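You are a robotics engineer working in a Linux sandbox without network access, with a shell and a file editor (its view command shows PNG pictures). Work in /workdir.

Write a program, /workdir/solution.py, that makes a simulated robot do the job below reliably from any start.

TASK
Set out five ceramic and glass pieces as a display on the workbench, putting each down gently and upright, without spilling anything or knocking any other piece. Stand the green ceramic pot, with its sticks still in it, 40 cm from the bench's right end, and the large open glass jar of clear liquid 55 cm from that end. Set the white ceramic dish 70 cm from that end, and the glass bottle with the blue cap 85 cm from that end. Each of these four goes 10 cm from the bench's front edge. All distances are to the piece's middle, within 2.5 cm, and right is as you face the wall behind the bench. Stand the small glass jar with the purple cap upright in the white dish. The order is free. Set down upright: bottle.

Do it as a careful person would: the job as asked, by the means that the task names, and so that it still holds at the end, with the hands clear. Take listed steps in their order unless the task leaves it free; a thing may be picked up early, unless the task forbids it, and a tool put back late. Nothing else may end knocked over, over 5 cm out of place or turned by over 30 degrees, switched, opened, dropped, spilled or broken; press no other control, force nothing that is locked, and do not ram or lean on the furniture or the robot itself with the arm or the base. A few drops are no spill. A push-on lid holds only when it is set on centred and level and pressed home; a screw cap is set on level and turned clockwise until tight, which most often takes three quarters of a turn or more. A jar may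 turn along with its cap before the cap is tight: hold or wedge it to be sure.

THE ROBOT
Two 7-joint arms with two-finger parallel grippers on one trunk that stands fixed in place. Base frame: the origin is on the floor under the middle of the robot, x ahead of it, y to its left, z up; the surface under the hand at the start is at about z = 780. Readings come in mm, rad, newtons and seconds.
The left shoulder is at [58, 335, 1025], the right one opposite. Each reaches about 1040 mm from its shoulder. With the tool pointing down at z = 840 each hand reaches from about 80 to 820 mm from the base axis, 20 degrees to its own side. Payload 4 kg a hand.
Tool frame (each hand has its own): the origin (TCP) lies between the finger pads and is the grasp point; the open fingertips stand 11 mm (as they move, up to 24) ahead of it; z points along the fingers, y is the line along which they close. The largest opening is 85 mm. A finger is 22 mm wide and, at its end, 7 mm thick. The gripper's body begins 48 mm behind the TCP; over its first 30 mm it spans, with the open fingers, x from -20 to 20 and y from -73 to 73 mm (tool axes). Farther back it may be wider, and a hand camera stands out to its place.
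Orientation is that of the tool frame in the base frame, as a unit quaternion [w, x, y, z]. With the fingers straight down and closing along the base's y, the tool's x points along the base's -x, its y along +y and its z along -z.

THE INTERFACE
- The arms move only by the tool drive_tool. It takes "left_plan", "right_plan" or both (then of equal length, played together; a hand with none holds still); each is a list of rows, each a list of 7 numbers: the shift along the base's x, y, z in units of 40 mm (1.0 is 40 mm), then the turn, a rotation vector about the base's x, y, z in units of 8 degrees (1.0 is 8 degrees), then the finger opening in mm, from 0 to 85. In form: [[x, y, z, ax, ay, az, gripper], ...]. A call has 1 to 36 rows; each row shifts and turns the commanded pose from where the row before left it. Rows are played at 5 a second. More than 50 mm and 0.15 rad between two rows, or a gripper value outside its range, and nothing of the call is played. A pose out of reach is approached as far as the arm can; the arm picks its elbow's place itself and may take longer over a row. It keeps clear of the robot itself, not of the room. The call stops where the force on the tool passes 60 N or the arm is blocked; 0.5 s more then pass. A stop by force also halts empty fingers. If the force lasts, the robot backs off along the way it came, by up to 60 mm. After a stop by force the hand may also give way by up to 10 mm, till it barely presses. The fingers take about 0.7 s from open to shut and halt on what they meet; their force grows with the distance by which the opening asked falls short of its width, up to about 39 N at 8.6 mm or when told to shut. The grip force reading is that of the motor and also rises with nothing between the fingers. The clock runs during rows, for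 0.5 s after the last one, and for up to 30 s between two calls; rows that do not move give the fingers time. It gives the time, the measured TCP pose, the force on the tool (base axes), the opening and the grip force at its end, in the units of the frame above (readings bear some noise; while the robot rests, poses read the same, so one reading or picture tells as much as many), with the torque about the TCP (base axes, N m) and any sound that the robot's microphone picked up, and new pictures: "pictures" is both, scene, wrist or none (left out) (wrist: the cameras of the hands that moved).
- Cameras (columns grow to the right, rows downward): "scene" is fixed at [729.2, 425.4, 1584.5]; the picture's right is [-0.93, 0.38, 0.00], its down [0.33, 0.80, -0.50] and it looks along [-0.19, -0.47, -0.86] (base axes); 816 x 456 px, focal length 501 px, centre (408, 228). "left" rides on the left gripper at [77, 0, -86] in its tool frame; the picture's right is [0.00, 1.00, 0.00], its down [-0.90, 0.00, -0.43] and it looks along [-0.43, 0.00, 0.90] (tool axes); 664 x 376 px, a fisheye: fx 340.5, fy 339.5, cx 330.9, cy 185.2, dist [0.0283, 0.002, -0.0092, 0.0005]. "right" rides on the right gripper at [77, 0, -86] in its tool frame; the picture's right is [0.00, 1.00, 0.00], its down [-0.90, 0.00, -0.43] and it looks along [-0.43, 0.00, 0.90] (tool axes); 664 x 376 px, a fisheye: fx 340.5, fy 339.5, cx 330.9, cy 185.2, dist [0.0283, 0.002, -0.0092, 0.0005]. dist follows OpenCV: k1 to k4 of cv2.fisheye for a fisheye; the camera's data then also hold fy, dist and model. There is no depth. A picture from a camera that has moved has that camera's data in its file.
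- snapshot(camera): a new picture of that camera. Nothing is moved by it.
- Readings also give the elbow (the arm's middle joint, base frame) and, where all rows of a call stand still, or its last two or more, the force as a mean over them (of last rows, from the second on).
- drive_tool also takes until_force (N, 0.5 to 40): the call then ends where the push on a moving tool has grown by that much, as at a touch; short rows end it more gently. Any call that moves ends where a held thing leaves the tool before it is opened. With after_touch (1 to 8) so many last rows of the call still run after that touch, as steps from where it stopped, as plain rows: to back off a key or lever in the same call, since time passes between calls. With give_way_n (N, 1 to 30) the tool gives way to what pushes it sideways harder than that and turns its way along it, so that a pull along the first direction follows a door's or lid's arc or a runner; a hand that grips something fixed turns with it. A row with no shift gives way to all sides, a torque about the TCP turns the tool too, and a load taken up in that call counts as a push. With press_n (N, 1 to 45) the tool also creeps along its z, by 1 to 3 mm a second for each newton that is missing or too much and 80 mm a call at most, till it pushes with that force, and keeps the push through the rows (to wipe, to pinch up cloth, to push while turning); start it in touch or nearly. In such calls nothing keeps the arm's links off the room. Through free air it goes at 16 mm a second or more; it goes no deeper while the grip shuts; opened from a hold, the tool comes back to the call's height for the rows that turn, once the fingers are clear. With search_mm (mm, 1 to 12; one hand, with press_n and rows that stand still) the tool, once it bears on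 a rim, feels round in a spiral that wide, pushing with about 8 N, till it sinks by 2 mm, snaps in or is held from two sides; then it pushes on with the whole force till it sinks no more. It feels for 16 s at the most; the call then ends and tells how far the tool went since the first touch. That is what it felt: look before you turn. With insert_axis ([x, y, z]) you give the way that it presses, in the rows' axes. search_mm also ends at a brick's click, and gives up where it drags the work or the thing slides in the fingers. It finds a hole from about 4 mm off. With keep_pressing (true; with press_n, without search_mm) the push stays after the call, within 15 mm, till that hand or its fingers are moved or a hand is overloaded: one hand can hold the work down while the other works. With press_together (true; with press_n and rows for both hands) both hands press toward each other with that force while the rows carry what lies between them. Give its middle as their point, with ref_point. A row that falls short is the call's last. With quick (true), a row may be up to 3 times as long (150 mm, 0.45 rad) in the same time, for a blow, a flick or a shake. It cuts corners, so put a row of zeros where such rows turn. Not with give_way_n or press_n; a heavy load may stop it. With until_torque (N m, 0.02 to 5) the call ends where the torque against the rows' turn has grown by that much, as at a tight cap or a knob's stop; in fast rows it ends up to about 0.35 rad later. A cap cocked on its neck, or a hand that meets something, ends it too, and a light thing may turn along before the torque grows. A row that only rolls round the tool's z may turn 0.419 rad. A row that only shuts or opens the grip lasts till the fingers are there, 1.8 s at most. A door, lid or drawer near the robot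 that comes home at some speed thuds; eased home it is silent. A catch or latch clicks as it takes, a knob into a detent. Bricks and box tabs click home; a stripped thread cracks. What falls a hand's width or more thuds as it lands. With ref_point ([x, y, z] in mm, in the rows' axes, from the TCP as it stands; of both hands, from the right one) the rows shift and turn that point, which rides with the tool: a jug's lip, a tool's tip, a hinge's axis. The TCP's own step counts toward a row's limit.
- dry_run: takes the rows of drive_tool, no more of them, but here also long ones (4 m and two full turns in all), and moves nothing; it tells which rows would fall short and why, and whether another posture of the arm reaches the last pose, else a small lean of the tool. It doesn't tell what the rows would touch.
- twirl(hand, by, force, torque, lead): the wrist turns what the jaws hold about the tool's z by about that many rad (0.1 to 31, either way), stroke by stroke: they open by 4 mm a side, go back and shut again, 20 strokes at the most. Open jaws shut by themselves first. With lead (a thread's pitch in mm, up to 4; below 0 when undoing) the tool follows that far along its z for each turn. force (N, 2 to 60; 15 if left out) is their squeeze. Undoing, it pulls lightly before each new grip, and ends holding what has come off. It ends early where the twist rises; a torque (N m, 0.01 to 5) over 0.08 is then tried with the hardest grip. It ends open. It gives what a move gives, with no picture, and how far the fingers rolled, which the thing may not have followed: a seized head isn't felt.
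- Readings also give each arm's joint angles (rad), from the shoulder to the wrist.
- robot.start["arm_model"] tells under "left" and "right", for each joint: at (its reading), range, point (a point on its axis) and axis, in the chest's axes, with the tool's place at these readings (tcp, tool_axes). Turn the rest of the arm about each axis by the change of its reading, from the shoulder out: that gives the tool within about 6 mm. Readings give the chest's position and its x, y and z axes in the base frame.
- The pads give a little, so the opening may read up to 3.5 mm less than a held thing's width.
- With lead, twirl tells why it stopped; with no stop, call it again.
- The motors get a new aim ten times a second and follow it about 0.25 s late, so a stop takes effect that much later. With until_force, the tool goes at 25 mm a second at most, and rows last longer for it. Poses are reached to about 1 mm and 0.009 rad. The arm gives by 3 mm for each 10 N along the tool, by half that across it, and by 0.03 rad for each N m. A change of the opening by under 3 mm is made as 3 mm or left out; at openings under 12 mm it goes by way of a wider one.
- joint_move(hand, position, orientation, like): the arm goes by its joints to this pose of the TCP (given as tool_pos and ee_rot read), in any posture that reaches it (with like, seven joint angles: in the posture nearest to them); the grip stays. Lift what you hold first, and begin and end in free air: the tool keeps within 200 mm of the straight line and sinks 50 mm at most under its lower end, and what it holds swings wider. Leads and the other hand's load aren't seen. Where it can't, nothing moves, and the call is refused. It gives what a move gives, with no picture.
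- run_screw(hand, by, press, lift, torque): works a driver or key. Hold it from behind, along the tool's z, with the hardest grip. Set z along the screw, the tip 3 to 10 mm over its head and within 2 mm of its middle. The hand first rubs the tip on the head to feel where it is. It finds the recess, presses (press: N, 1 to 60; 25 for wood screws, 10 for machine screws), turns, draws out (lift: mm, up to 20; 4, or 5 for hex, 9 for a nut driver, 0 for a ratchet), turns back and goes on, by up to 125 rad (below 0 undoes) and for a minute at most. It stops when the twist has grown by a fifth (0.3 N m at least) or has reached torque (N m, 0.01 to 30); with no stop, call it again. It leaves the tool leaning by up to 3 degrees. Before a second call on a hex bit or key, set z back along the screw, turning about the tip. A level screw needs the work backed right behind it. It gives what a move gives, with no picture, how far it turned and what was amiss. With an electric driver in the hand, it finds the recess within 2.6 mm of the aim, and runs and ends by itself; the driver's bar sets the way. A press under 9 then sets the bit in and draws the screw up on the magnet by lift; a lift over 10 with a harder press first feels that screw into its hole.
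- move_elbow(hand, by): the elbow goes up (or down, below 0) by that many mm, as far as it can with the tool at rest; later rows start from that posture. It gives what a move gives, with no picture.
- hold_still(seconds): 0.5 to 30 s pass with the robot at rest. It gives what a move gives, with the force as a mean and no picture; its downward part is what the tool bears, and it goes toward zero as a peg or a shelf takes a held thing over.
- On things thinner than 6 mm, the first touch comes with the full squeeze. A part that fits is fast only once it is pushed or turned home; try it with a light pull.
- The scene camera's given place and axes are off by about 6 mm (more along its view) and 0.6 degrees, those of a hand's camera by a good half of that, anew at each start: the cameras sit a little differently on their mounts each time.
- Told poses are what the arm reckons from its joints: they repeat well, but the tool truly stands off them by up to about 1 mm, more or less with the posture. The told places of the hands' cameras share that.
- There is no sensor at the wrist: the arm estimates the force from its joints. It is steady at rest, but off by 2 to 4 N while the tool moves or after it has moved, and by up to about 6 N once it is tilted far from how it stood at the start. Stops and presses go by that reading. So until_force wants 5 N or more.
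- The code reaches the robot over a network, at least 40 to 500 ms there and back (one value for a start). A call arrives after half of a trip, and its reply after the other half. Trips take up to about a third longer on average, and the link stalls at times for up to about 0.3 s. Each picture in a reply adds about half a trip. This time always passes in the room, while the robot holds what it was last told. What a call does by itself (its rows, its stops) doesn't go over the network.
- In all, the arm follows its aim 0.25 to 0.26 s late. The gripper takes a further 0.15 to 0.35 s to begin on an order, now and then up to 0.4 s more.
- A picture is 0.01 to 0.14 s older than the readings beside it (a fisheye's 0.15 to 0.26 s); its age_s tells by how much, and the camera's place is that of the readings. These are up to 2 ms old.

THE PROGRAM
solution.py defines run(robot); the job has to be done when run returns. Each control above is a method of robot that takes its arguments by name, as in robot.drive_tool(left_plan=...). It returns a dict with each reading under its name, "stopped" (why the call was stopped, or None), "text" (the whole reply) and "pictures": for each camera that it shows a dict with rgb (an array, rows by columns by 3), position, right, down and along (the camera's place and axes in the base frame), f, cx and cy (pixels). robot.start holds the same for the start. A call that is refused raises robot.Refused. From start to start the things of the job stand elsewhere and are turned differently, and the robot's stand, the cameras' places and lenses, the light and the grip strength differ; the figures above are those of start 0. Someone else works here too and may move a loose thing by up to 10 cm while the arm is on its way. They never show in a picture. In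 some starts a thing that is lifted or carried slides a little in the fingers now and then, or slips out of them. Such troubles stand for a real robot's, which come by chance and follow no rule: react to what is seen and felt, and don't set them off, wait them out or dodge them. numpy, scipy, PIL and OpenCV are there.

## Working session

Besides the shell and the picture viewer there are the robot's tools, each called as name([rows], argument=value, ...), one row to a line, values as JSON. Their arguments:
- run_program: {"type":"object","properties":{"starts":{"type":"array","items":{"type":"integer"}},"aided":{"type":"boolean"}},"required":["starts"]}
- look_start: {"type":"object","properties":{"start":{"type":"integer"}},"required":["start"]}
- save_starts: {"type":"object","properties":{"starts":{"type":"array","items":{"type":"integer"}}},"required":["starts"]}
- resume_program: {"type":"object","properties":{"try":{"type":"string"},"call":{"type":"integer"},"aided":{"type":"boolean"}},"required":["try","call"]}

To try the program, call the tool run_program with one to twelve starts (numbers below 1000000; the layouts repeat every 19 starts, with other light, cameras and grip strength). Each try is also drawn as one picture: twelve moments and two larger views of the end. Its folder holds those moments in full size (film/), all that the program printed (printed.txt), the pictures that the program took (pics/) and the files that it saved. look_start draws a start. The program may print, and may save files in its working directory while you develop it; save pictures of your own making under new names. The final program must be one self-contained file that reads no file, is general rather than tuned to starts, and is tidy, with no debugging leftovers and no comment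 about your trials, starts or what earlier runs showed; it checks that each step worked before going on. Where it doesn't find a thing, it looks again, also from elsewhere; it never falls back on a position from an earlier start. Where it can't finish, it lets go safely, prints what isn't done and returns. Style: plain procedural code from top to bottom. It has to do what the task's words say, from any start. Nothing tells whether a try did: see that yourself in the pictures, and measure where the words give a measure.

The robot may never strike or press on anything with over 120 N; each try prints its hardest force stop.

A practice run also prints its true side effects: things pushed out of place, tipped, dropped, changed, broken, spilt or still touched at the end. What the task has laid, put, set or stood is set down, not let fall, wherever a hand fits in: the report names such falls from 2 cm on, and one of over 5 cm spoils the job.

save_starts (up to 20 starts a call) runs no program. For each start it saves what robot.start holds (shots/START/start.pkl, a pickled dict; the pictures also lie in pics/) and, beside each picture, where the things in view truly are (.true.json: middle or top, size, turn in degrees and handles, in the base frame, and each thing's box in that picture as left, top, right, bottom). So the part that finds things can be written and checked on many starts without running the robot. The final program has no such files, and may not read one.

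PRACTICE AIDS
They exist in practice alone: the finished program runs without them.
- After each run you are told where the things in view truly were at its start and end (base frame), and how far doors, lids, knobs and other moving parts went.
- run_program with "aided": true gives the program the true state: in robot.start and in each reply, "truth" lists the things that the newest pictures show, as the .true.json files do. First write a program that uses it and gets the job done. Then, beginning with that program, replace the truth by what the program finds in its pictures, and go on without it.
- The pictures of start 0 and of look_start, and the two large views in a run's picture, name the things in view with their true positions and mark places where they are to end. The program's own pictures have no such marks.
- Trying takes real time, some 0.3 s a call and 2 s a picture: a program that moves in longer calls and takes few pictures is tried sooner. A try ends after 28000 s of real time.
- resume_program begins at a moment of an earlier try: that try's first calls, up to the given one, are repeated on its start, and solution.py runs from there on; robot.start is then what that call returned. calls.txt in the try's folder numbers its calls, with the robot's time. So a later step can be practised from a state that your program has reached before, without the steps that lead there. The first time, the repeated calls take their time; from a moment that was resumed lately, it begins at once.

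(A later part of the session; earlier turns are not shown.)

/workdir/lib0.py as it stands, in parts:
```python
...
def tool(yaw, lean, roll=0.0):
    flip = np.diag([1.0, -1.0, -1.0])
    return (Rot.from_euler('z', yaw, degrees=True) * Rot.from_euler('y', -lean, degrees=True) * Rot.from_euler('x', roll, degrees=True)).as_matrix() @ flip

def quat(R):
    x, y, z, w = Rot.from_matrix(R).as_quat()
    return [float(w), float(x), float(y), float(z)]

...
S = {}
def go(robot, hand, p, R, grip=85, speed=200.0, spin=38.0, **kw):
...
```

View /workdir/runs/003_start14/film.png

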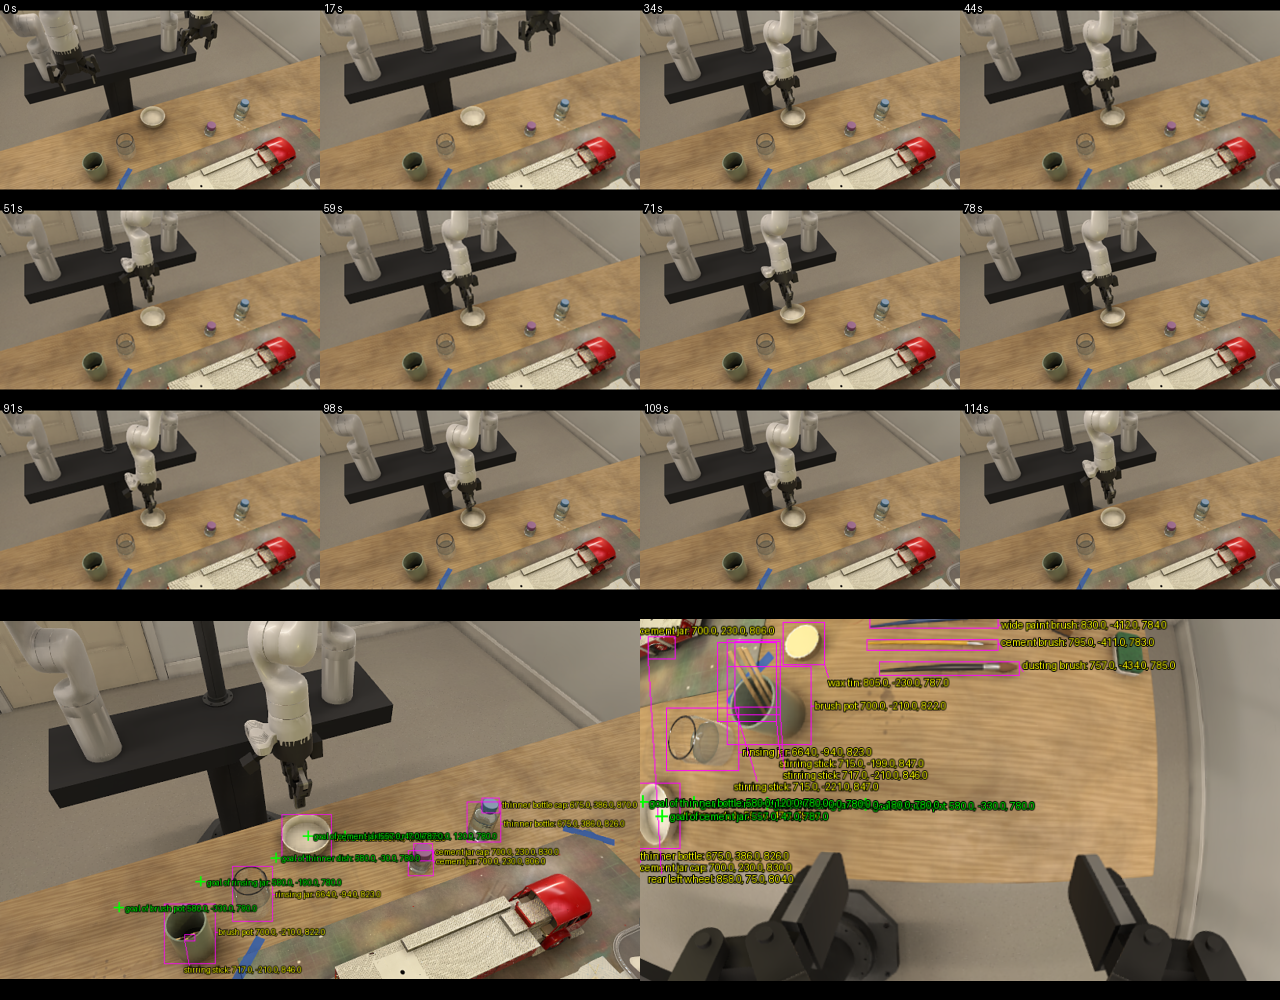

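```bash
cd /workdir && cat lib0.py > solution.py; cat >> solution.py <<'EOF'

def run(robot):
    S['r'] = robot.start
    T = {t['name']: t for t in robot.start['truth']}
    data = []
    def truth(name, cam='scene', tag=''):
        r = robot.snapshot(camera=cam)
        data.append(dict(tag=tag, name=name, cam=cam, pic=r['pictures'][cam], truth=r.get('truth'), state={k: v for k, v in S['r'].items() if k not in ('pictures', 'truth')}))
        for t in r['truth']:
            T[t['name']] = t
            if t['name'] == name: print('   TRUTH', tag, {k: t[k] for k in ('centre', 'tilt', 'yaw', 'foot_top_z')})
    def grip(hand, w, n=1):
        r = robot.drive_tool(**{hand + '_plan': [[0, 0, 0, 0, 0, 0, w]] * n})
        S['r'] = {**S['r'], **r}
        print('grip', w, r[hand + '_grip_width'], r[hand + '_finger_force'], r[hand + '_ft_force'], r[hand + '_moment'], r[hand+'_tool_pos'], r['time_s'])
    for hand, y in (('right', -450), ('left', 450)):
        r = robot.joint_move(hand=hand, position=[560, y, 1080], orientation=quat(tool(0, 25)), like=[0, 0.1, 0, 1.9, 0, 0.7, 0])
        S['r'] = {**S['r'], **r}
    fx, ry = T['workbench']['top'][0] - 130, T['workbench']['top'][1] - 950
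    for name, hand, h, d, gy in (('brush pot', 'right', 62, 66, 400), ('rinsing jar', 'right', 60, 64, 550), ('thinner dish', 'left', 0, 4, 700), ('thinner bottle', 'left', 58, 48, 850), ('cement jar', 'left', 35, 42, 700)):
        print('=====', name)
        R = tool(0, 25)
        c = np.array(T[name]['centre'], float)
        go(robot, hand, [c[0] - 40, c[1], 980], R)
        truth(name, hand, 'hover')
        c = np.array(T[name]['centre'], float)
        p = np.array([c[0], c[1], 780 + h])
        op = 85
        if d == 4:
            R = tool(-90, 0, 11)
            p = np.array([c[0] - 45.2, c[1], 792]) - 24 * R[:, 2]
            op = 26
        off = p - [c[0], c[1], 780]
        go(robot, hand, p + [0, 0, 110], R, op)
        go(robot, hand, p + [0, 0, 50], R, op)
        truth(name, hand, 'above')
        go(robot, hand, p, R, op, speed=40, until_force=8)
        truth(name, hand, 'around')
        grip(hand, d + 6)
        grip(hand, 0)
        grip(hand, 0, 3)
        truth(name, hand, 'gripped')
        lift = 20 if name != 'cement jar' else 40
        go(robot, hand, p + [0, 0, lift], R, 0, speed=30)
        grip(hand, 0, 3)
        truth(name, hand, 'lifted')
        g = np.array([fx + 100, ry + gy, 780 + (7 if name == 'cement jar' else 0)]) + off
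        go(robot, hand, [g[0], g[1], p[2] + lift], R, 0, speed=90)
        grip(hand, 0, 3)
        truth(name, hand, 'carried')
        go(robot, hand, g + [0, 0, -5], R, 0, speed=12, until_force=5)
        grip(hand, 0, 3)
        truth(name, hand, 'down')
        grip(hand, min(85, d + 20))
        truth(name, hand, 'open')
        go(robot, hand, g + [0, 0, 90], R, min(85, d + 20), speed=70)
        go(robot, hand, [g[0] - 40, g[1], 990], tool(0, 25))
        truth(name, hand, 'after')
        if name == 'rinsing jar':
            go(robot, hand, [500, -550, 1060], tool(0, 25))
    pickle.dump(data, open('data.pkl', 'wb'))
EOF
```

```text
(no output)
```

run_program(starts=[14,16], aided=true)

```text
start 14: the program ran to its end; ended at 240 s after 128 calls; force stops 0; side effects: none; picture: runs/004_start14/film.png
truly, at the start (base frame, mm): brush pot middle [700.0, -210.0, 822.0], turned -90.0 degrees; workbench top [610.0, 220.0, 780.0], turned -90.0 degrees; rinsing jar middle [664.0, -94.0, 823.0], turned -163.0 degrees; thinner dish middle [552.0, 48.0, 792.0], turned 138.0 degrees; thinner bottle middle [675.0, 386.0, 826.0], turned 150.0 degrees; cement jar middle [700.0, 230.0, 806.0], turned -90.0 degrees; stirring stick middle [715.0, -199.0, 847.0], turned -86.0 degrees; stirring stick middle [715.0, -221.0, 847.0], turned -94.0 degrees; stirring stick middle [717.0, -210.0, 846.0], turned -90.0 degrees; thinner bottle cap middle [675.0, 386.0, 870.0], turned 150.0 degrees; cement jar cap middle [700.0, 230.0, 830.0], turned -90.0 degrees; wax tin middle [805.0, -230.0, 787.0], turned -90.0 degrees; front left wheel middle [845.0, 354.0, 804.0], turned to -0.0 degrees (shut 0.0, open 360.0); cement brush middle [795.0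, -411.0, 783.0], turned -92.0 degrees; dusting brush middle [757.0, -434.0, 785.0], turned -89.0 degrees; boom rest middle [888.0, 303.0, 854.0], turned -89.0 degrees
truly, at the end (base frame, mm): brush pot middle [579.0, -330.0, 822.0], turned -90.0 degrees; workbench top [610.0, 220.0, 780.0], turned -90.0 degrees; rinsing jar middle [580.0, -180.0, 823.0], turned -163.0 degrees; thinner dish middle [580.0, -29.0, 792.0], turned 138.0 degrees; thinner bottle middle [579.0, 120.0, 826.0], turned 150.0 degrees; cement jar middle [580.0, -31.0, 810.0], turned -90.0 degrees; cement jar cap middle [580.0, -31.0, 834.0], turned -90.0 degrees; thinner bottle cap middle [579.0, 120.0, 870.0], turned 150.0 degrees; stirring stick middle [590.0, -335.0, 843.0], turned -92.0 degrees; stirring stick middle [593.0, -330.0, 845.0], turned -76.0 degrees; stirring stick middle [592.0, -323.0, 844.0], turned -82.0 degrees; rear left wheel middle [858.0, 75.0, 804.0], turned to -0.0 degrees (shut 0.0, open 360.0); dusting brush middle [757.0, -434.0, 785.0], turned -89.0 degrees; wax tin middle [805.0, -230.0, 787.0], turned -90.0 degrees; buffing sponge middle [795.0, -685.0, 790.0]; cement brush middle [795.0, -411.0, 783.0], turned -92.0 degrees
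truly, parts that move: front left wheel turns from 0 (shut) to 360 (open) degrees: -0 at the start, -0 to -0 on the way, -0 at the end; rear left wheel turns from 0 (shut) to 360 (open) degrees: -0 at the start, -0 to -0 on the way, -0 at the end; front right wheel turns from 0 (shut) to 360 (open) degrees: -0 at the start, -0 to -0 on the way, -0 at the end
 0.614, -0.141] [-0.9, -0.7, 0.9] 85.2 0.0
left err [-0.5  0.3  0.8] [-0.02  0.04  0.11] [0.291, 0.71, 0.164, 1.545, -0.063, 0.464, -0.14] [-1.3, -0.7, 2.1] 85.2 0.0
   TRUTH above {'centre': [700.0, 230.0, 806.0], 'tilt': 0, 'yaw': -90.0, 'foot_top_z': [780.0, 833.0]}
left err [ 0.3  0.5 -0.2] [-0.02  0.04  0.11] [0.281, 0.792, 0.152, 1.578, -0.072, 0.349, -0.138] [-0.6, 0.9, 3.0] 85.2 0.0
   TRUTH around {'centre': [700.0, 230.0, 806.0], 'tilt': 0, 'yaw': -90.0, 'foot_top_z': [780.0, 833.0]}
grip 48 48.0 0.2 [-0.1, 0.0, -0.2] [-0.21, -0.08, 0.04] [700.3, 230.3, 815.1] 206.4
grip 0 42.0 31.1 [-0.3, 0.3, -0.1] [-0.22, -0.08, 0.05] [700.3, 230.4, 815.2] 208.4
grip 0 42.0 31.8 [-0.3, 0.3, -0.1] [-0.21, -0.08, 0.04] [700.3, 230.4, 815.2] 209.9
   TRUTH gripped {'centre': [700.0, 230.0, 807.0], 'tilt': 0, 'yaw': -90.0, 'foot_top_z': [780.0, 833.0]}
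left err [ 0.8 -0.7 -0.5] [-0.02  0.04  0.11] [0.29, 0.73, 0.161, 1.55, -0.063, 0.442, -0.141] [-0.3, -0.2, -0.8] 42.0 31.3
grip 0 42.0 31.7 [-0.3, -0.2, -0.8] [-0.13, -0.16, -0.01] [700.7, 229.4, 854.2] 215.1
   TRUTH lifted {'centre': [700.0, 229.0, 846.0], 'tilt': 1, 'yaw': -90.0, 'foot_top_z': [819.0, 872.0]}
left err [-1.2 -0.5 -0.5] [-0.01  0.04 -0.47] [1.002, 0.771, 0.438, 1.522, -0.035, 0.56, -0.695] [0.5, 1.9, -0.4] 42.0 31.5
grip 0 42.0 31.0 [0.4, 1.9, -0.4] [-0.27, 0.08, -0.1] [578.9, -30.4, 854.5] 223.1
   TRUTH carried {'centre': [578.0, -30.0, 846.0], 'tilt': 0, 'yaw': -90.0, 'foot_top_z': [819.0, 872.0]}
stopped stopped in row 25 (left hand): the force on the tool changed by as much as was asked; the commanded pose now lies on the row's line, as far along as the tool got
left err [ 0.3 -0.4  2.4] [-0.02  0.04  0.11] [0.995, 0.833, 0.431, 1.538, -0.047, 0.492, -0.712] [-1.1, -1.0, 2.2] 42.0 31.5
grip 0 42.0 31.6 [-1.3, -0.9, 1.7] [0.07, -0.1, 0.18] [580.3, -30.4, 819.4] 231.3
   TRUTH down {'centre': [580.0, -31.0, 811.0], 'tilt': 0, 'yaw': -90.0, 'foot_top_z': [784.0, 837.0]}
grip 62 61.9 0.1 [-1.5, -0.9, 1.6] [0.07, -0.11, 0.19] [580.2, -30.4, 819.4] 233.4
   TRUTH open {'centre': [580.0, -31.0, 810.0], 'tilt': 0, 'yaw': -90.0, 'foot_top_z': [784.0, 837.0]}
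left err [ 0.2 -0.3 -0.5] [-0.02  0.04  0.11] [1.007, 0.696, 0.454, 1.454, -0.016, 0.702, -0.689] [-1.0, 0.7, -1.3] 61.9 0.1
left err [-0.1  0.2  1. ] [-0.02  0.04  0.11] [1.1, 0.546, 0.492, 1.445, 0.04, 0.867, -0.735] [-0.1, 0.4, 0.0] 85.2 0.0
   TRUTH after {'centre': [580.0, -31.0, 810.0], 'tilt': 0, 'yaw': -90.0, 'foot_top_z': [784.0, 837.0]}

start 16: the program ran to its end; ended at 254 s after 128 calls; force stops 0; side effects: none; picture: runs/004_start16/film.png
truly, at the start (base frame, mm): brush pot middle [750.0, -210.0, 822.0], turned -90.0 degrees; workbench top [660.0, 220.0, 780.0], turned -90.0 degrees; rinsing jar middle [647.0, -44.0, 823.0], turned -47.0 degrees; thinner dish middle [583.0, 193.0, 792.0], turned 66.0 degrees; thinner bottle middle [705.0, 432.0, 826.0], turned 46.0 degrees; cement jar middle [750.0, 230.0, 806.0], turned -90.0 degrees; stirring stick middle [765.0, -199.0, 847.0], turned -86.0 degrees; stirring stick middle [765.0, -221.0, 847.0], turned -94.0 degrees; stirring stick middle [767.0, -210.0, 846.0], turned -90.0 degrees; cement jar cap middle [750.0, 230.0, 830.0], turned -90.0 degrees; thinner bottle cap middle [705.0, 432.0, 870.0], turned 46.0 degrees; wax tin middle [855.0, -230.0, 787.0], turned -90.0 degrees
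truly, at the end (base frame, mm): brush pot middle [630.0, -332.0, 822.0], turned -90.0 degrees; workbench top [660.0, 220.0, 780.0], turned -90.0 degrees; rinsing jar middle [630.0, -181.0, 823.0], turned -47.0 degrees; thinner dish middle [630.0, -30.0, 792.0], turned 66.0 degrees; thinner bottle middle [629.0, 120.0, 826.0], turned 45.0 degrees; cement jar middle [630.0, -30.0, 810.0], turned -90.0 degrees; cement jar cap middle [630.0, -30.0, 834.0], turned -90.0 degrees; thinner bottle cap middle [629.0, 120.0, 870.0], turned 45.0 degrees; stirring stick middle [641.0, -327.0, 843.0], turned -87.0 degrees; stirring stick middle [641.0, -337.0, 844.0], turned -90.0 degrees; stirring stick middle [643.0, -333.0, 843.0], turned -88.0 degrees; rear left wheel middle [908.0, 75.0, 804.0], turned to -0.0 degrees (shut 0.0, open 360.0); wax tin middle [855.0, -230.0, 787.0], turned -90.0 degrees; dusting brush middle [807.0, -434.0, 785.0], turned -89.0 degrees
truly, parts that move: magnifier head turns from -15 (shut) to 60 (open) degrees: -0 at the start, -0 to -0 on the way, -0 at the end; front left wheel turns from 0 (shut) to 360 (open) degrees: -0 at the start, -0 to -0 on the way, -0 at the end; rear left wheel turns from 0 (shut) to 360 (open) degrees: -0 at the start, -0 to -0 on the way, -0 at the end; front right wheel turns from 0 (shut) to 360 (open) degrees: -0 at the start, -0 to -0 on the way, -0 at the end
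[750.0, 230.0, 806.0], 'tilt': 0, 'yaw': -90.0, 'foot_top_z': [780.0, 833.0]}
left err [0.1 0.1 0.9] [-0.12  0.04  0.56] [0.29, 0.737, 0.218, 1.271, -0.117, 0.716, -0.098] [-0.3, -1.0, 0.4] 85.1 0.1
left err [-0.2  0.6 -0.5] [-0.11 -0.07 -0.02] [0.278, 0.808, 0.194, 1.346, -0.127, 0.567, -0.08] [-0.9, -0.2, 0.7] 85.1 0.0
   TRUTH above {'centre': [750.0, 230.0, 806.0], 'tilt': 0, 'yaw': -90.0, 'foot_top_z': [780.0, 833.0]}
left err [-0.1 -0.5  0.2] [-0.11 -0.07 -0.02] [0.271, 0.88, 0.178, 1.381, -0.136, 0.461, -0.079] [-0.3, -1.8, -0.5] 85.1 0.1
   TRUTH around {'centre': [750.0, 230.0, 806.0], 'tilt': 0, 'yaw': -90.0, 'foot_top_z': [780.0, 833.0]}
grip 48 48.3 0.1 [-0.2, -1.5, -0.4] [0.06, -0.07, -0.02] [750.1, 229.1, 815.2] 218.6
grip 0 41.9 26.4 [-0.3, -1.3, -0.1] [0.03, -0.07, -0.04] [750.1, 229.4, 815.5] 220.8
grip 0 41.9 27.0 [-0.3, -1.5, -0.2] [0.05, -0.06, -0.04] [750.1, 229.4, 815.5] 222.4
   TRUTH gripped {'centre': [750.0, 229.0, 807.0], 'tilt': 1, 'yaw': -90.0, 'foot_top_z': [780.0, 833.0]}
left err [ 0.3 -0.2 -0.4] [ 0.2  -0.07  0.16] [0.284, 0.824, 0.197, 1.349, -0.124, 0.55, -0.091] [-0.9, -0.5, -1.3] 41.9 26.4
grip 0 41.9 26.8 [-1.0, -0.5, -1.4] [-0.06, -0.19, -0.24] [750.3, 230.0, 854.5] 228.0
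   TRUTH lifted {'centre': [750.0, 230.0, 845.0], 'tilt': 1, 'yaw': -90.0, 'foot_top_z': [819.0, 872.0]}
left err [-0.5 -0.3 -0.2] [-0.31 -0.07 -0.19] [0.923, 0.843, 0.447, 1.368, -0.113, 0.627, -0.59] [-0.8, -1.1, -1.3] 41.9 26.4
grip 0 41.9 26.9 [-0.5, -1.1, -1.0] [0.04, -0.16, -0.06] [629.5, -30.1, 855.0] 236.2
   TRUTH carried {'centre': [629.0, -30.0, 846.0], 'tilt': 0, 'yaw': -90.0, 'foot_top_z': [819.0, 872.0]}
left err [-0.4 -0.2  2.5] [-0.05 -0.07  0.22] [0.923, 0.899, 0.442, 1.386, -0.122, 0.562, -0.609] [-1.5, -0.7, 3.5] 41.9 26.6
grip 0 41.9 26.6 [-1.4, -0.7, 3.4] [-0.09, -0.16, -0.14] [629.7, -30.2, 819.5] 244.6
   TRUTH down {'centre': [629.0, -30.0, 811.0], 'tilt': 0, 'yaw': -90.0, 'foot_top_z': [784.0, 837.0]}
grip 62 62.1 0.0 [-1.6, -0.5, 0.2] [0.05, -0.23, -0.19] [629.5, -29.8, 816.6] 246.9
   TRUTH open {'centre': [630.0, -30.0, 810.0], 'tilt': 0, 'yaw': -90.0, 'foot_top_z': [784.0, 837.0]}
left err [0.1 0.2 0.4] [ 0.05 -0.07 -0.22] [0.925, 0.773, 0.459, 1.3, -0.087, 0.763, -0.585] [-0.2, -0.4, -0.6] 62.4 0.1
left err [-0.4 -0.5  0.7] [0.09 0.29 0.14] [1.004, 0.635, 0.496, 1.292, -0.038, 0.923, -0.63] [-0.8, -0.7, -0.2] 85.1 0.0
   TRUTH after {'centre': [630.0, -30.0, 810.0], 'tilt': 0, 'yaw': -90.0, 'foot_top_z': [784.0, 837.0]}
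```

```bash
cd /workdir && for s in 14 16; do grep -v "^left err\|^right err" runs/004_start$s/printed.txt | sed "s/'centre'//;s/'foot_top_z'//" | cut -c1-110 | head -68; done; python3 - <<'EOF'
import pickle,cv2,numpy as np
D=pickle.load(open('/workdir/runs/004_start14/data.pkl','rb'))
rows=[]
for n in ('brush pot','rinsing jar','thinner dish','thinner bottle','cement jar'):
    rows.append(np.hstack([d['pic']['rgb'][...,::-1] for d in D if d['name']==n and d['tag'] in ('above','around','carried')]))
cv2.imwrite('/tmp/a.png',cv2.resize(np.vstack(rows),None,fx=.8,fy=.8,interpolation=cv2.INTER_AREA))
EOF
```

```text
===== brush pot
   TRUTH hover {: [700.0, -210.0, 822.0], 'tilt': 0, 'yaw': -90.0, : [780.0, 865.0]}
   TRUTH above {: [700.0, -210.0, 822.0], 'tilt': 0, 'yaw': -90.0, : [780.0, 865.0]}
   TRUTH around {: [700.0, -210.0, 822.0], 'tilt': 0, 'yaw': -90.0, : [780.0, 865.0]}
grip 72 72.5 0.0 [0.5, 1.0, 0.1] [-0.22, 0.28, -0.13] [700.0, -209.9, 842.2] 28.6
grip 0 66.0 32.0 [0.5, 0.8, -0.2] [-0.14, 0.22, -0.11] [700.1, -210.0, 842.4] 30.6
grip 0 66.0 31.1 [0.6, 1.1, 0.0] [-0.23, 0.23, -0.09] [700.1, -210.0, 842.4] 32.2
   TRUTH gripped {: [700.0, -210.0, 823.0], 'tilt': 0, 'yaw': -90.0, : [780.0, 865.0]}
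grip 0 66.0 31.5 [-1.1, 1.4, -4.5] [-0.36, -0.14, -0.19] [700.1, -209.8, 861.6] 36.4
   TRUTH lifted {: [700.0, -210.0, 842.0], 'tilt': 0, 'yaw': -90.0, : [799.0, 884.0]}
grip 0 66.0 31.5 [0.5, 3.6, -3.3] [-0.48, 0.13, -0.11] [580.9, -329.8, 861.8] 42.6
   TRUTH carried {: [581.0, -330.0, 842.0], 'tilt': 0, 'yaw': -90.0, : [799.0, 885.0]}
stopped stopped in row 15 (right hand): the force on the tool changed by as much as was asked; the commanded p
grip 0 66.0 31.5 [-0.1, 1.2, -2.5] [-0.23, 0.06, 0.07] [579.5, -329.8, 842.7] 48.6
   TRUTH down {: [579.0, -330.0, 823.0], 'tilt': 0, 'yaw': -90.0, : [780.0, 865.0]}
grip 85 85.2 0.0 [0.5, 1.9, -0.2] [-0.36, 0.14, -0.04] [579.5, -329.8, 842.8] 50.9
   TRUTH open {: [579.0, -330.0, 822.0], 'tilt': 0, 'yaw': -90.0, : [780.0, 865.0]}
   TRUTH after {: [579.0, -330.0, 822.0], 'tilt': 0, 'yaw': -90.0, : [780.0, 865.0]}
===== rinsing jar
   TRUTH hover {: [664.0, -94.0, 823.0], 'tilt': 0, 'yaw': -163.0, : [780.0, 866.0]}
   TRUTH above {: [664.0, -94.0, 823.0], 'tilt': 0, 'yaw': -163.0, : [780.0, 866.0]}
   TRUTH around {: [664.0, -94.0, 823.0], 'tilt': 0, 'yaw': -163.0, : [780.0, 866.0]}
grip 70 70.3 0.1 [1.5, 1.2, 0.1] [-0.28, 0.25, 0.2] [663.8, -93.7, 840.4] 70.0
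grip 0 63.6 31.8 [1.4, 1.1, 0.1] [-0.24, 0.25, 0.23] [663.9, -94.1, 840.6] 72.5
grip 0 63.6 31.7 [1.6, 1.3, 0.1] [-0.23, 0.23, 0.21] [663.9, -94.1, 840.6] 74.0
   TRUTH gripped {: [664.0, -94.0, 823.0], 'tilt': 0, 'yaw': -163.0, : [780.0, 866.0]}
grip 0 63.6 31.3 [1.4, 0.8, -2.6] [-0.13, 0.14, -0.15] [663.5, -94.2, 859.7] 78.2
   TRUTH lifted {: [664.0, -94.0, 842.0], 'tilt': 0, 'yaw': -163.0, : [799.0, 885.0]}
grip 0 63.6 31.3 [0.4, -0.7, -3.6] [0.24, 0.16, 0.17] [580.1, -180.0, 859.7] 83.4
   TRUTH carried {: [580.0, -180.0, 842.0], 'tilt': 0, 'yaw': -163.0, : [799.0, 885.0]}
stopped stopped in row 14 (right hand): the force on the tool changed by as much as was asked; the commanded p
grip 0 63.6 31.9 [-1.3, 1.4, -2.0] [-0.22, -0.06, -0.03] [580.1, -179.5, 840.6] 89.2
   TRUTH down {: [580.0, -180.0, 823.0], 'tilt': 0, 'yaw': -163.0, : [780.0, 866.0]}
grip 84 84.5 0.1 [-1.3, 1.3, -0.5] [-0.23, -0.08, -0.04] [580.1, -179.5, 840.8] 91.5
   TRUTH open {: [580.0, -180.0, 823.0], 'tilt': 0, 'yaw': -163.0, : [780.0, 866.0]}
   TRUTH after {: [580.0, -180.0, 823.0], 'tilt': 0, 'yaw': -163.0, : [780.0, 866.0]}
===== thinner dish
   TRUTH hover {: [552.0, 48.0, 792.0], 'tilt': 0, 'yaw': 138.0, : [780.0, 805.0]}
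   TRUTH above {: [552.0, 48.0, 792.0], 'tilt': 0, 'yaw': 138.0, : [780.0, 805.0]}
   TRUTH around {: [552.0, 48.0, 792.0], 'tilt': 0, 'yaw': 138.0, : [780.0, 805.0]}
grip 10 10.1 0.1 [-0.5, -0.2, 2.5] [-0.06, 0.07, 0.1] [502.5, 48.1, 815.9] 119.2
grip 0 4.3 29.2 [-0.5, 0.1, 1.8] [-0.06, 0.1, 0.05] [502.5, 48.2, 815.8] 120.7
grip 0 4.3 29.1 [-0.5, 0.2, 1.7] [-0.06, 0.1, 0.05] [502.5, 48.2, 815.8] 122.2
   TRUTH gripped {: [552.0, 48.0, 792.0], 'tilt': 0, 'yaw': 138.0, : [780.0, 805.0]}
grip 0 4.3 28.5 [-0.9, -0.4, -1.2] [0.0, -0.2, -0.07] [502.4, 47.7, 836.2] 126.4
   TRUTH lifted {: [552.0, 48.0, 812.0], 'tilt': 0, 'yaw': 138.0, : [800.0, 825.0]}
grip 0 4.3 29.0 [-0.8, 0.8, -1.0] [-0.24, -0.09, 0.0] [530.1, -29.6, 835.2] 131.0
   TRUTH carried {: [580.0, -30.0, 812.0], 'tilt': 1, 'yaw': 138.0, : [799.0, 825.0]}
stopped stopped in row 15 (left hand): the force on the tool changed by as much as was asked; the commanded po
grip 0 4.3 28.9 [-0.5, -0.3, 1.0] [0.0, 0.04, 0.19] [530.4, -29.4, 815.9] 137.0
   TRUTH down {: [580.0, -29.0, 792.0], 'tilt': 0, 'yaw': 138.0, : [780.0, 805.0]}
grip 24 24.0 0.0 [-0.4, -0.4, 1.1] [0.03, 0.0, 0.19] [530.4, -29.4, 815.8] 139.1
   TRUTH open {: [580.0, -29.0, 792.0], 'tilt': 0, 'yaw': 138.0, : [780.0, 805.0]}
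   TRUTH after {: [580.0, -29.0, 792.0], 'tilt': 0, 'yaw': 138.0, : [780.0, 805.0]}
===== thinner bottle
   TRUTH hover {: [675.0, 386.0, 826.0], 'tilt': 0, 'yaw': 150.0, : [780.0, 873.0]}
   TRUTH above {: [675.0, 386.0, 826.0], 'tilt': 0, 'yaw': 150.0, : [780.0, 873.0]}
   TRUTH around {: [675.0, 386.0, 826.0], 'tilt': 0, 'yaw': 150.0, : [780.0, 873.0]}
grip 54 54.5 0.0 [-0.5, 0.3, 1.9] [-0.14, 0.1, 0.15] [675.3, 385.7, 838.0] 162.7
grip 0 46.8 31.4 [-0.9, -0.8, 1.3] [-0.01, 0.01, 0.15] [675.1, 385.7, 838.0] 165.1
grip 0 46.8 31.3 [-0.6, -0.8, 1.2] [0.01, 0.03, 0.15] [675.2, 385.9, 838.0] 166.6
   TRUTH gripped {: [675.0, 386.0, 827.0], 'tilt': 0, 'yaw': 150.0, : [780.0, 873.0]}
grip 0 46.8 31.5 [-0.8, -0.6, -2.5] [-0.1, -0.16, 0.03] [674.9, 385.9, 858.0] 171.0
   TRUTH lifted {: [674.0, 386.0, 846.0], 'tilt': 0, 'yaw': 150.0, : [800.0, 893.0]}
grip 0 46.8 31.8 [-0.4, 2.3, -0.4] [-0.34, 0.03, -0.19] [580.0, 120.4, 857.5] 179.0
   TRUTH carried {: [580.0, 120.0, 846.0], 'tilt': 0, 'yaw': 150.0, : [799.0, 893.0]}
stopped stopped in row 16 (left hand): the force on the tool changed by as much as was asked; the commanded po
grip 0 46.8 31.2 [-0.4, 0.2, 1.0] [0.06, -0.07, -0.01] [579.6, 120.4, 838.0] 185.3
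===== brush pot
   TRUTH hover {: [750.0, -210.0, 822.0], 'tilt': 0, 'yaw': -90.0, : [780.0, 865.0]}
   TRUTH above {: [750.0, -210.0, 822.0], 'tilt': 0, 'yaw': -90.0, : [780.0, 865.0]}
   TRUTH around {: [750.0, -210.0, 822.0], 'tilt': 0, 'yaw': -90.0, : [780.0, 865.0]}
grip 72 72.0 0.0 [1.5, 1.1, 0.7] [-0.11, 0.17, 0.08] [750.4, -210.5, 842.2] 29.4
grip 0 65.9 26.8 [1.5, 1.9, 3.0] [-0.22, 0.04, 0.22] [750.1, -209.8, 842.6] 31.4
grip 0 65.9 27.1 [1.6, 1.9, 3.3] [-0.26, -0.11, 0.25] [750.1, -209.8, 842.6] 33.0
   TRUTH gripped {: [750.0, -211.0, 823.0], 'tilt': 0, 'yaw': -90.0, : [780.0, 865.0]}
grip 0 65.9 26.5 [-0.1, 1.6, -3.1] [-0.17, -0.04, -0.12] [750.0, -210.3, 861.2] 37.4
   TRUTH lifted {: [750.0, -212.0, 841.0], 'tilt': 0, 'yaw': -90.0, : [798.0, 884.0]}
grip 0 65.9 26.8 [1.3, 0.7, -1.8] [0.03, 0.13, 0.16] [629.9, -330.2, 862.3] 44.0
   TRUTH carried {: [629.0, -331.0, 842.0], 'tilt': 0, 'yaw': -90.0, : [800.0, 885.0]}
stopped stopped in row 15 (right hand): the force on the tool changed by as much as was asked; the commanded p
grip 0 65.9 26.9 [0.2, 1.1, -2.3] [-0.06, -0.17, 0.18] [630.4, -330.5, 843.0] 50.2
   TRUTH down {: [630.0, -332.0, 823.0], 'tilt': 0, 'yaw': -90.0, : [780.0, 866.0]}
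grip 85 85.1 0.0 [1.0, 0.5, 0.0] [-0.03, 0.02, 0.19] [630.5, -330.5, 843.2] 52.5
   TRUTH open {: [630.0, -332.0, 822.0], 'tilt': 0, 'yaw': -90.0, : [780.0, 865.0]}
   TRUTH after {: [630.0, -332.0, 822.0], 'tilt': 0, 'yaw': -90.0, : [780.0, 865.0]}
===== rinsing jar
   TRUTH hover {: [647.0, -44.0, 823.0], 'tilt': 0, 'yaw': -47.0, : [780.0, 866.0]}
   TRUTH above {: [647.0, -44.0, 823.0], 'tilt': 0, 'yaw': -47.0, : [780.0, 866.0]}
   TRUTH around {: [647.0, -44.0, 823.0], 'tilt': 0, 'yaw': -47.0, : [780.0, 866.0]}
grip 70 70.4 0.2 [0.1, 0.6, -1.0] [0.14, -0.11, 0.14] [646.9, -42.9, 840.7] 72.7
grip 0 63.4 26.9 [1.4, 1.4, -1.9] [-0.04, 0.02, 0.02] [646.8, -42.8, 840.4] 75.0
grip 0 63.4 26.3 [1.1, 1.3, -1.9] [-0.05, -0.01, 0.03] [646.8, -42.7, 840.4] 76.6
   TRUTH gripped {: [647.0, -44.0, 823.0], 'tilt': 0, 'yaw': -47.0, : [780.0, 866.0]}
grip 0 63.4 25.9 [-0.1, -0.2, -2.8] [0.08, -0.13, -0.01] [646.5, -44.8, 859.4] 81.1
   TRUTH lifted {: [647.0, -46.0, 842.0], 'tilt': 1, 'yaw': -47.0, : [799.0, 886.0]}
grip 0 63.4 26.8 [0.3, 2.3, -2.2] [-0.19, 0.12, 0.05] [630.2, -179.7, 860.4] 86.9
   TRUTH carried {: [630.0, -181.0, 843.0], 'tilt': 0, 'yaw': -47.0, : [800.0, 886.0]}
stopped stopped in row 15 (right hand): the force on the tool changed by as much as was asked; the commanded p
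grip 0 63.4 26.8 [-0.4, 1.1, -1.5] [-0.06, -0.08, 0.21] [630.1, -179.4, 840.5] 93.1
   TRUTH down {: [630.0, -181.0, 823.0], 'tilt': 0, 'yaw': -47.0, : [780.0, 866.0]}
grip 84 84.8 0.0 [-0.2, 0.8, 0.1] [-0.06, -0.09, 0.24] [630.1, -179.4, 840.6] 95.6
   TRUTH open {: [630.0, -181.0, 823.0], 'tilt': 0, 'yaw': -47.0, : [780.0, 866.0]}
   TRUTH after {: [630.0, -181.0, 823.0], 'tilt': 0, 'yaw': -47.0, : [780.0, 866.0]}
===== thinner dish
   TRUTH hover {: [583.0, 193.0, 792.0], 'tilt': 0, 'yaw': 66.0, : [780.0, 805.0]}
   TRUTH above {: [583.0, 193.0, 792.0], 'tilt': 0, 'yaw': 66.0, : [780.0, 805.0]}
   TRUTH around {: [583.0, 193.0, 792.0], 'tilt': 0, 'yaw': 66.0, : [780.0, 805.0]}
grip 10 9.6 0.0 [-2.1, 0.9, 0.9] [-0.2, -0.23, -0.13] [532.9, 193.3, 815.2] 123.3
grip 0 3.5 23.6 [-2.0, 1.3, 0.9] [-0.23, -0.22, -0.11] [532.9, 193.4, 815.2] 125.2
grip 0 3.5 23.4 [-1.9, 1.5, 0.5] [-0.22, -0.22, -0.12] [532.9, 193.4, 815.2] 126.8
   TRUTH gripped {: [582.0, 193.0, 792.0], 'tilt': 0, 'yaw': 66.0, : [780.0, 805.0]}
grip 0 3.5 23.1 [-1.7, -0.2, -0.1] [-0.04, -0.16, -0.22] [533.7, 193.1, 836.0] 131.4
   TRUTH lifted {: [583.0, 193.0, 813.0], 'tilt': 1, 'yaw': 66.0, : [801.0, 826.0]}
grip 0 3.5 23.1 [-1.7, -0.2, -1.2] [0.08, -0.18, -0.19] [579.6, -30.1, 836.2] 138.9
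   TRUTH carried {: [629.0, -30.0, 813.0], 'tilt': 0, 'yaw': 66.0, : [801.0, 826.0]}
stopped stopped in row 16 (left hand): the force on the tool changed by as much as was asked; the commanded po
grip 0 3.5 23.3 [-1.0, -1.0, 0.5] [0.11, -0.06, -0.03] [580.6, -30.2, 815.1] 145.4
   TRUTH down {: [630.0, -30.0, 793.0], 'tilt': 0, 'yaw': 66.0, : [780.0, 805.0]}
grip 24 24.0 0.0 [-1.1, -1.1, 0.6] [0.15, -0.08, -0.02] [580.6, -30.1, 815.0] 147.8
   TRUTH open {: [630.0, -30.0, 792.0], 'tilt': 0, 'yaw': 66.0, : [780.0, 805.0]}
   TRUTH after {: [630.0, -30.0, 792.0], 'tilt': 0, 'yaw': 66.0, : [780.0, 805.0]}
===== thinner bottle
   TRUTH hover {: [705.0, 432.0, 826.0], 'tilt': 0, 'yaw': 46.0, : [780.0, 873.0]}
   TRUTH above {: [705.0, 432.0, 826.0], 'tilt': 0, 'yaw': 46.0, : [780.0, 873.0]}
   TRUTH around {: [705.0, 432.0, 826.0], 'tilt': 0, 'yaw': 46.0, : [780.0, 873.0]}
grip 54 54.4 0.1 [-0.2, -1.1, -0.7] [0.03, -0.16, -0.04] [705.6, 432.0, 837.8] 172.6
grip 0 45.1 27.0 [0.0, -0.9, -0.5] [-0.01, -0.15, -0.02] [705.6, 432.2, 837.9] 174.7
grip 0 45.1 26.2 [-0.2, -0.9, -0.7] [0.0, -0.18, 0.0] [705.6, 432.2, 837.9] 176.3
   TRUTH gripped {: [705.0, 432.0, 827.0], 'tilt': 0, 'yaw': 46.0, : [780.0, 873.0]}
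grip 0 45.1 26.8 [-0.3, -0.7, -3.2] [-0.02, -0.19, -0.1] [705.2, 431.9, 857.9] 181.0
   TRUTH lifted {: [705.0, 432.0, 847.0], 'tilt': 1, 'yaw': 46.0, : [800.0, 893.0]}
grip 0 45.1 26.5 [0.1, 0.2, -0.8] [-0.07, 0.04, -0.17] [629.9, 120.0, 858.3] 189.9
   TRUTH carried {: [629.0, 120.0, 847.0], 'tilt': 1, 'yaw': 46.0, : [800.0, 894.0]}
stopped stopped in row 15 (left hand): the force on the tool changed by as much as was asked; the commanded po
grip 0 45.1 26.4 [-0.6, -1.1, 1.1] [-0.1, -0.12, -0.05] [630.1, 120.4, 838.0] 196.2
```

View /tmp/a.png

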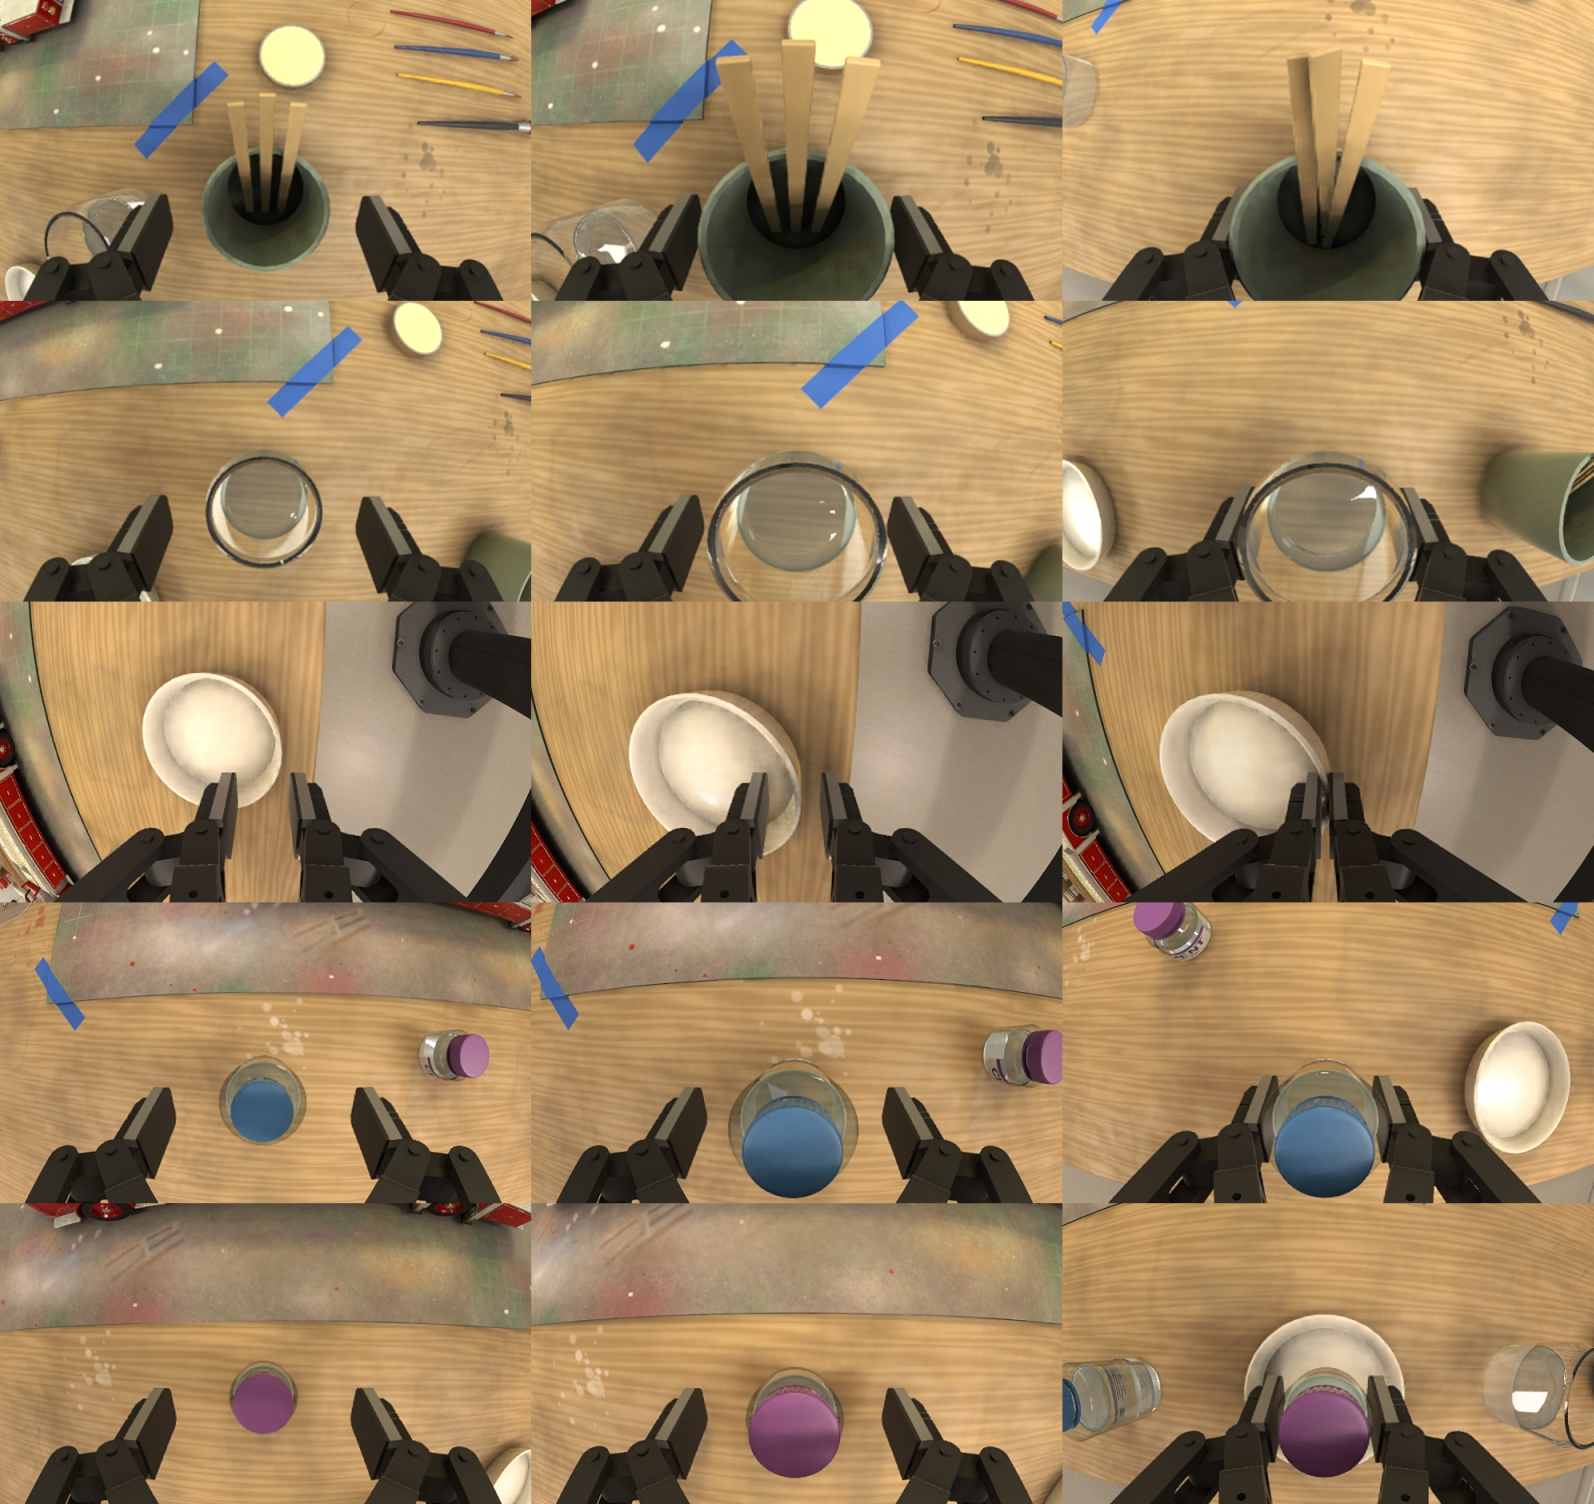

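save_starts(starts=[19,20,21,22,23,24,25,26,27,28,29,30,31,32,33,34,35,36,37,38])

```text
shots/19: start.pkl, pics/000_scene.true.json, pics/000_right.true.json, pics/000_left.true.json
shots/20: start.pkl, pics/000_scene.true.json, pics/000_right.true.json, pics/000_left.true.json
shots/21: start.pkl, pics/000_scene.true.json, pics/000_right.true.json, pics/000_left.true.json
shots/22: start.pkl, pics/000_scene.true.json, pics/000_right.true.json, pics/000_left.true.json
shots/23: start.pkl, pics/000_scene.true.json, pics/000_right.true.json, pics/000_left.true.json
shots/24: start.pkl, pics/000_scene.true.json, pics/000_right.true.json, pics/000_left.true.json
shots/25: start.pkl, pics/000_scene.true.json, pics/000_right.true.json, pics/000_left.true.json
shots/26: start.pkl, pics/000_scene.true.json, pics/000_right.true.json, pics/000_left.true.json
shots/27: start.pkl, pics/000_scene.true.json, pics/000_right.true.json, pics/000_left.true.json
shots/28: start.pkl, pics/000_scene.true.json, pics/000_right.true.json, pics/000_left.true.json
shots/29: start.pkl, pics/000_scene.true.json, pics/000_right.true.json, pics/000_left.true.json
shots/30: start.pkl, pics/000_scene.true.json, pics/000_right.true.json, pics/000_left.true.json
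shots/31: start.pkl, pics/000_scene.true.json, pics/000_right.true.json, pics/000_left.true.json
shots/32: start.pkl, pics/000_scene.true.json, pics/000_right.true.json, pics/000_left.true.json
shots/33: start.pkl, pics/000_scene.true.json, pics/000_right.true.json, pics/000_left.true.json
shots/34: start.pkl, pics/000_scene.true.json, pics/000_right.true.json, pics/000_left.true.json
shots/35: start.pkl, pics/000_scene.true.json, pics/000_right.true.json, pics/000_left.true.json
shots/36: start.pkl, pics/000_scene.true.json, pics/000_right.true.json, pics/000_left.true.json
shots/37: start.pkl, pics/000_scene.true.json, pics/000_right.true.json, pics/000_left.true.json
shots/38: start.pkl, pics/000_scene.true.json, pics/000_right.true.json, pics/000_left.true.json
```

save_starts(starts=[39,40,41,42,43,44,45,46,47,48,49,50,51,52,53,54,55,56,57,58])

```text
shots/39: start.pkl, pics/000_scene.true.json, pics/000_right.true.json, pics/000_left.true.json
shots/40: start.pkl, pics/000_scene.true.json, pics/000_right.true.json, pics/000_left.true.json
shots/41: start.pkl, pics/000_scene.true.json, pics/000_right.true.json, pics/000_left.true.json
shots/42: start.pkl, pics/000_scene.true.json, pics/000_right.true.json, pics/000_left.true.json
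shots/43: start.pkl, pics/000_scene.true.json, pics/000_right.true.json, pics/000_left.true.json
shots/44: start.pkl, pics/000_scene.true.json, pics/000_right.true.json, pics/000_left.true.json
shots/45: start.pkl, pics/000_scene.true.json, pics/000_right.true.json, pics/000_left.true.json
shots/46: start.pkl, pics/000_scene.true.json, pics/000_right.true.json, pics/000_left.true.json
shots/47: start.pkl, pics/000_scene.true.json, pics/000_right.true.json, pics/000_left.true.json
shots/48: start.pkl, pics/000_scene.true.json, pics/000_right.true.json, pics/000_left.true.json
shots/49: start.pkl, pics/000_scene.true.json, pics/000_right.true.json, pics/000_left.true.json
shots/50: start.pkl, pics/000_scene.true.json, pics/000_right.true.json, pics/000_left.true.json
shots/51: start.pkl, pics/000_scene.true.json, pics/000_right.true.json, pics/000_left.true.json
shots/52: start.pkl, pics/000_scene.true.json, pics/000_right.true.json, pics/000_left.true.json
shots/53: start.pkl, pics/000_scene.true.json, pics/000_right.true.json, pics/000_left.true.json
shots/54: start.pkl, pics/000_scene.true.json, pics/000_right.true.json, pics/000_left.true.json
shots/55: start.pkl, pics/000_scene.true.json, pics/000_right.true.json, pics/000_left.true.json
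shots/56: start.pkl, pics/000_scene.true.json, pics/000_right.true.json, pics/000_left.true.json
shots/57: start.pkl, pics/000_scene.true.json, pics/000_right.true.json, pics/000_left.true.json
shots/58: start.pkl, pics/000_scene.true.json, pics/000_right.true.json, pics/000_left.true.json
```

```bash
cd /workdir && python3 - <<'EOF'
import pickle,cv2,numpy as np
ims=[]
for s in range(19,59):
    d=pickle.load(open(f'shots/{s}/start.pkl','rb'))
    p=d['pictures']['left']
    ims.append(cv2.resize(p['rgb'][...,::-1],None,fx=.5,fy=.5,interpolation=cv2.INTER_AREA))
    if s%6==0: print(s,p['f'],p['cx'],p['cy'],p['dist'],d['left_tool_pos'])
cv2.imwrite('/tmp/a.png',np.vstack([np.hstack(ims[i:i+5]) for i in range(0,40,5)]))
EOF
```

```text
24 340.5 330.9 185.2 [ 0.0283  0.002  -0.0092  0.0005] [420.1, 187.3, 1115.7]
30 340.5 330.9 185.2 [ 0.0283  0.002  -0.0092  0.0005] [483.2, 247.8, 1014.0]
36 340.5 330.9 185.2 [ 0.0283  0.002  -0.0092  0.0005] [501.6, 209.1, 1050.8]
42 340.5 330.9 185.2 [ 0.0283  0.002  -0.0092  0.0005] [380.0, 258.2, 1140.9]
48 340.5 330.9 185.2 [ 0.0283  0.002  -0.0092  0.0005] [403.7, 219.8, 1111.2]
54 340.5 330.9 185.2 [ 0.0283  0.002  -0.0092  0.0005] [424.6, 177.8, 1128.5]
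```

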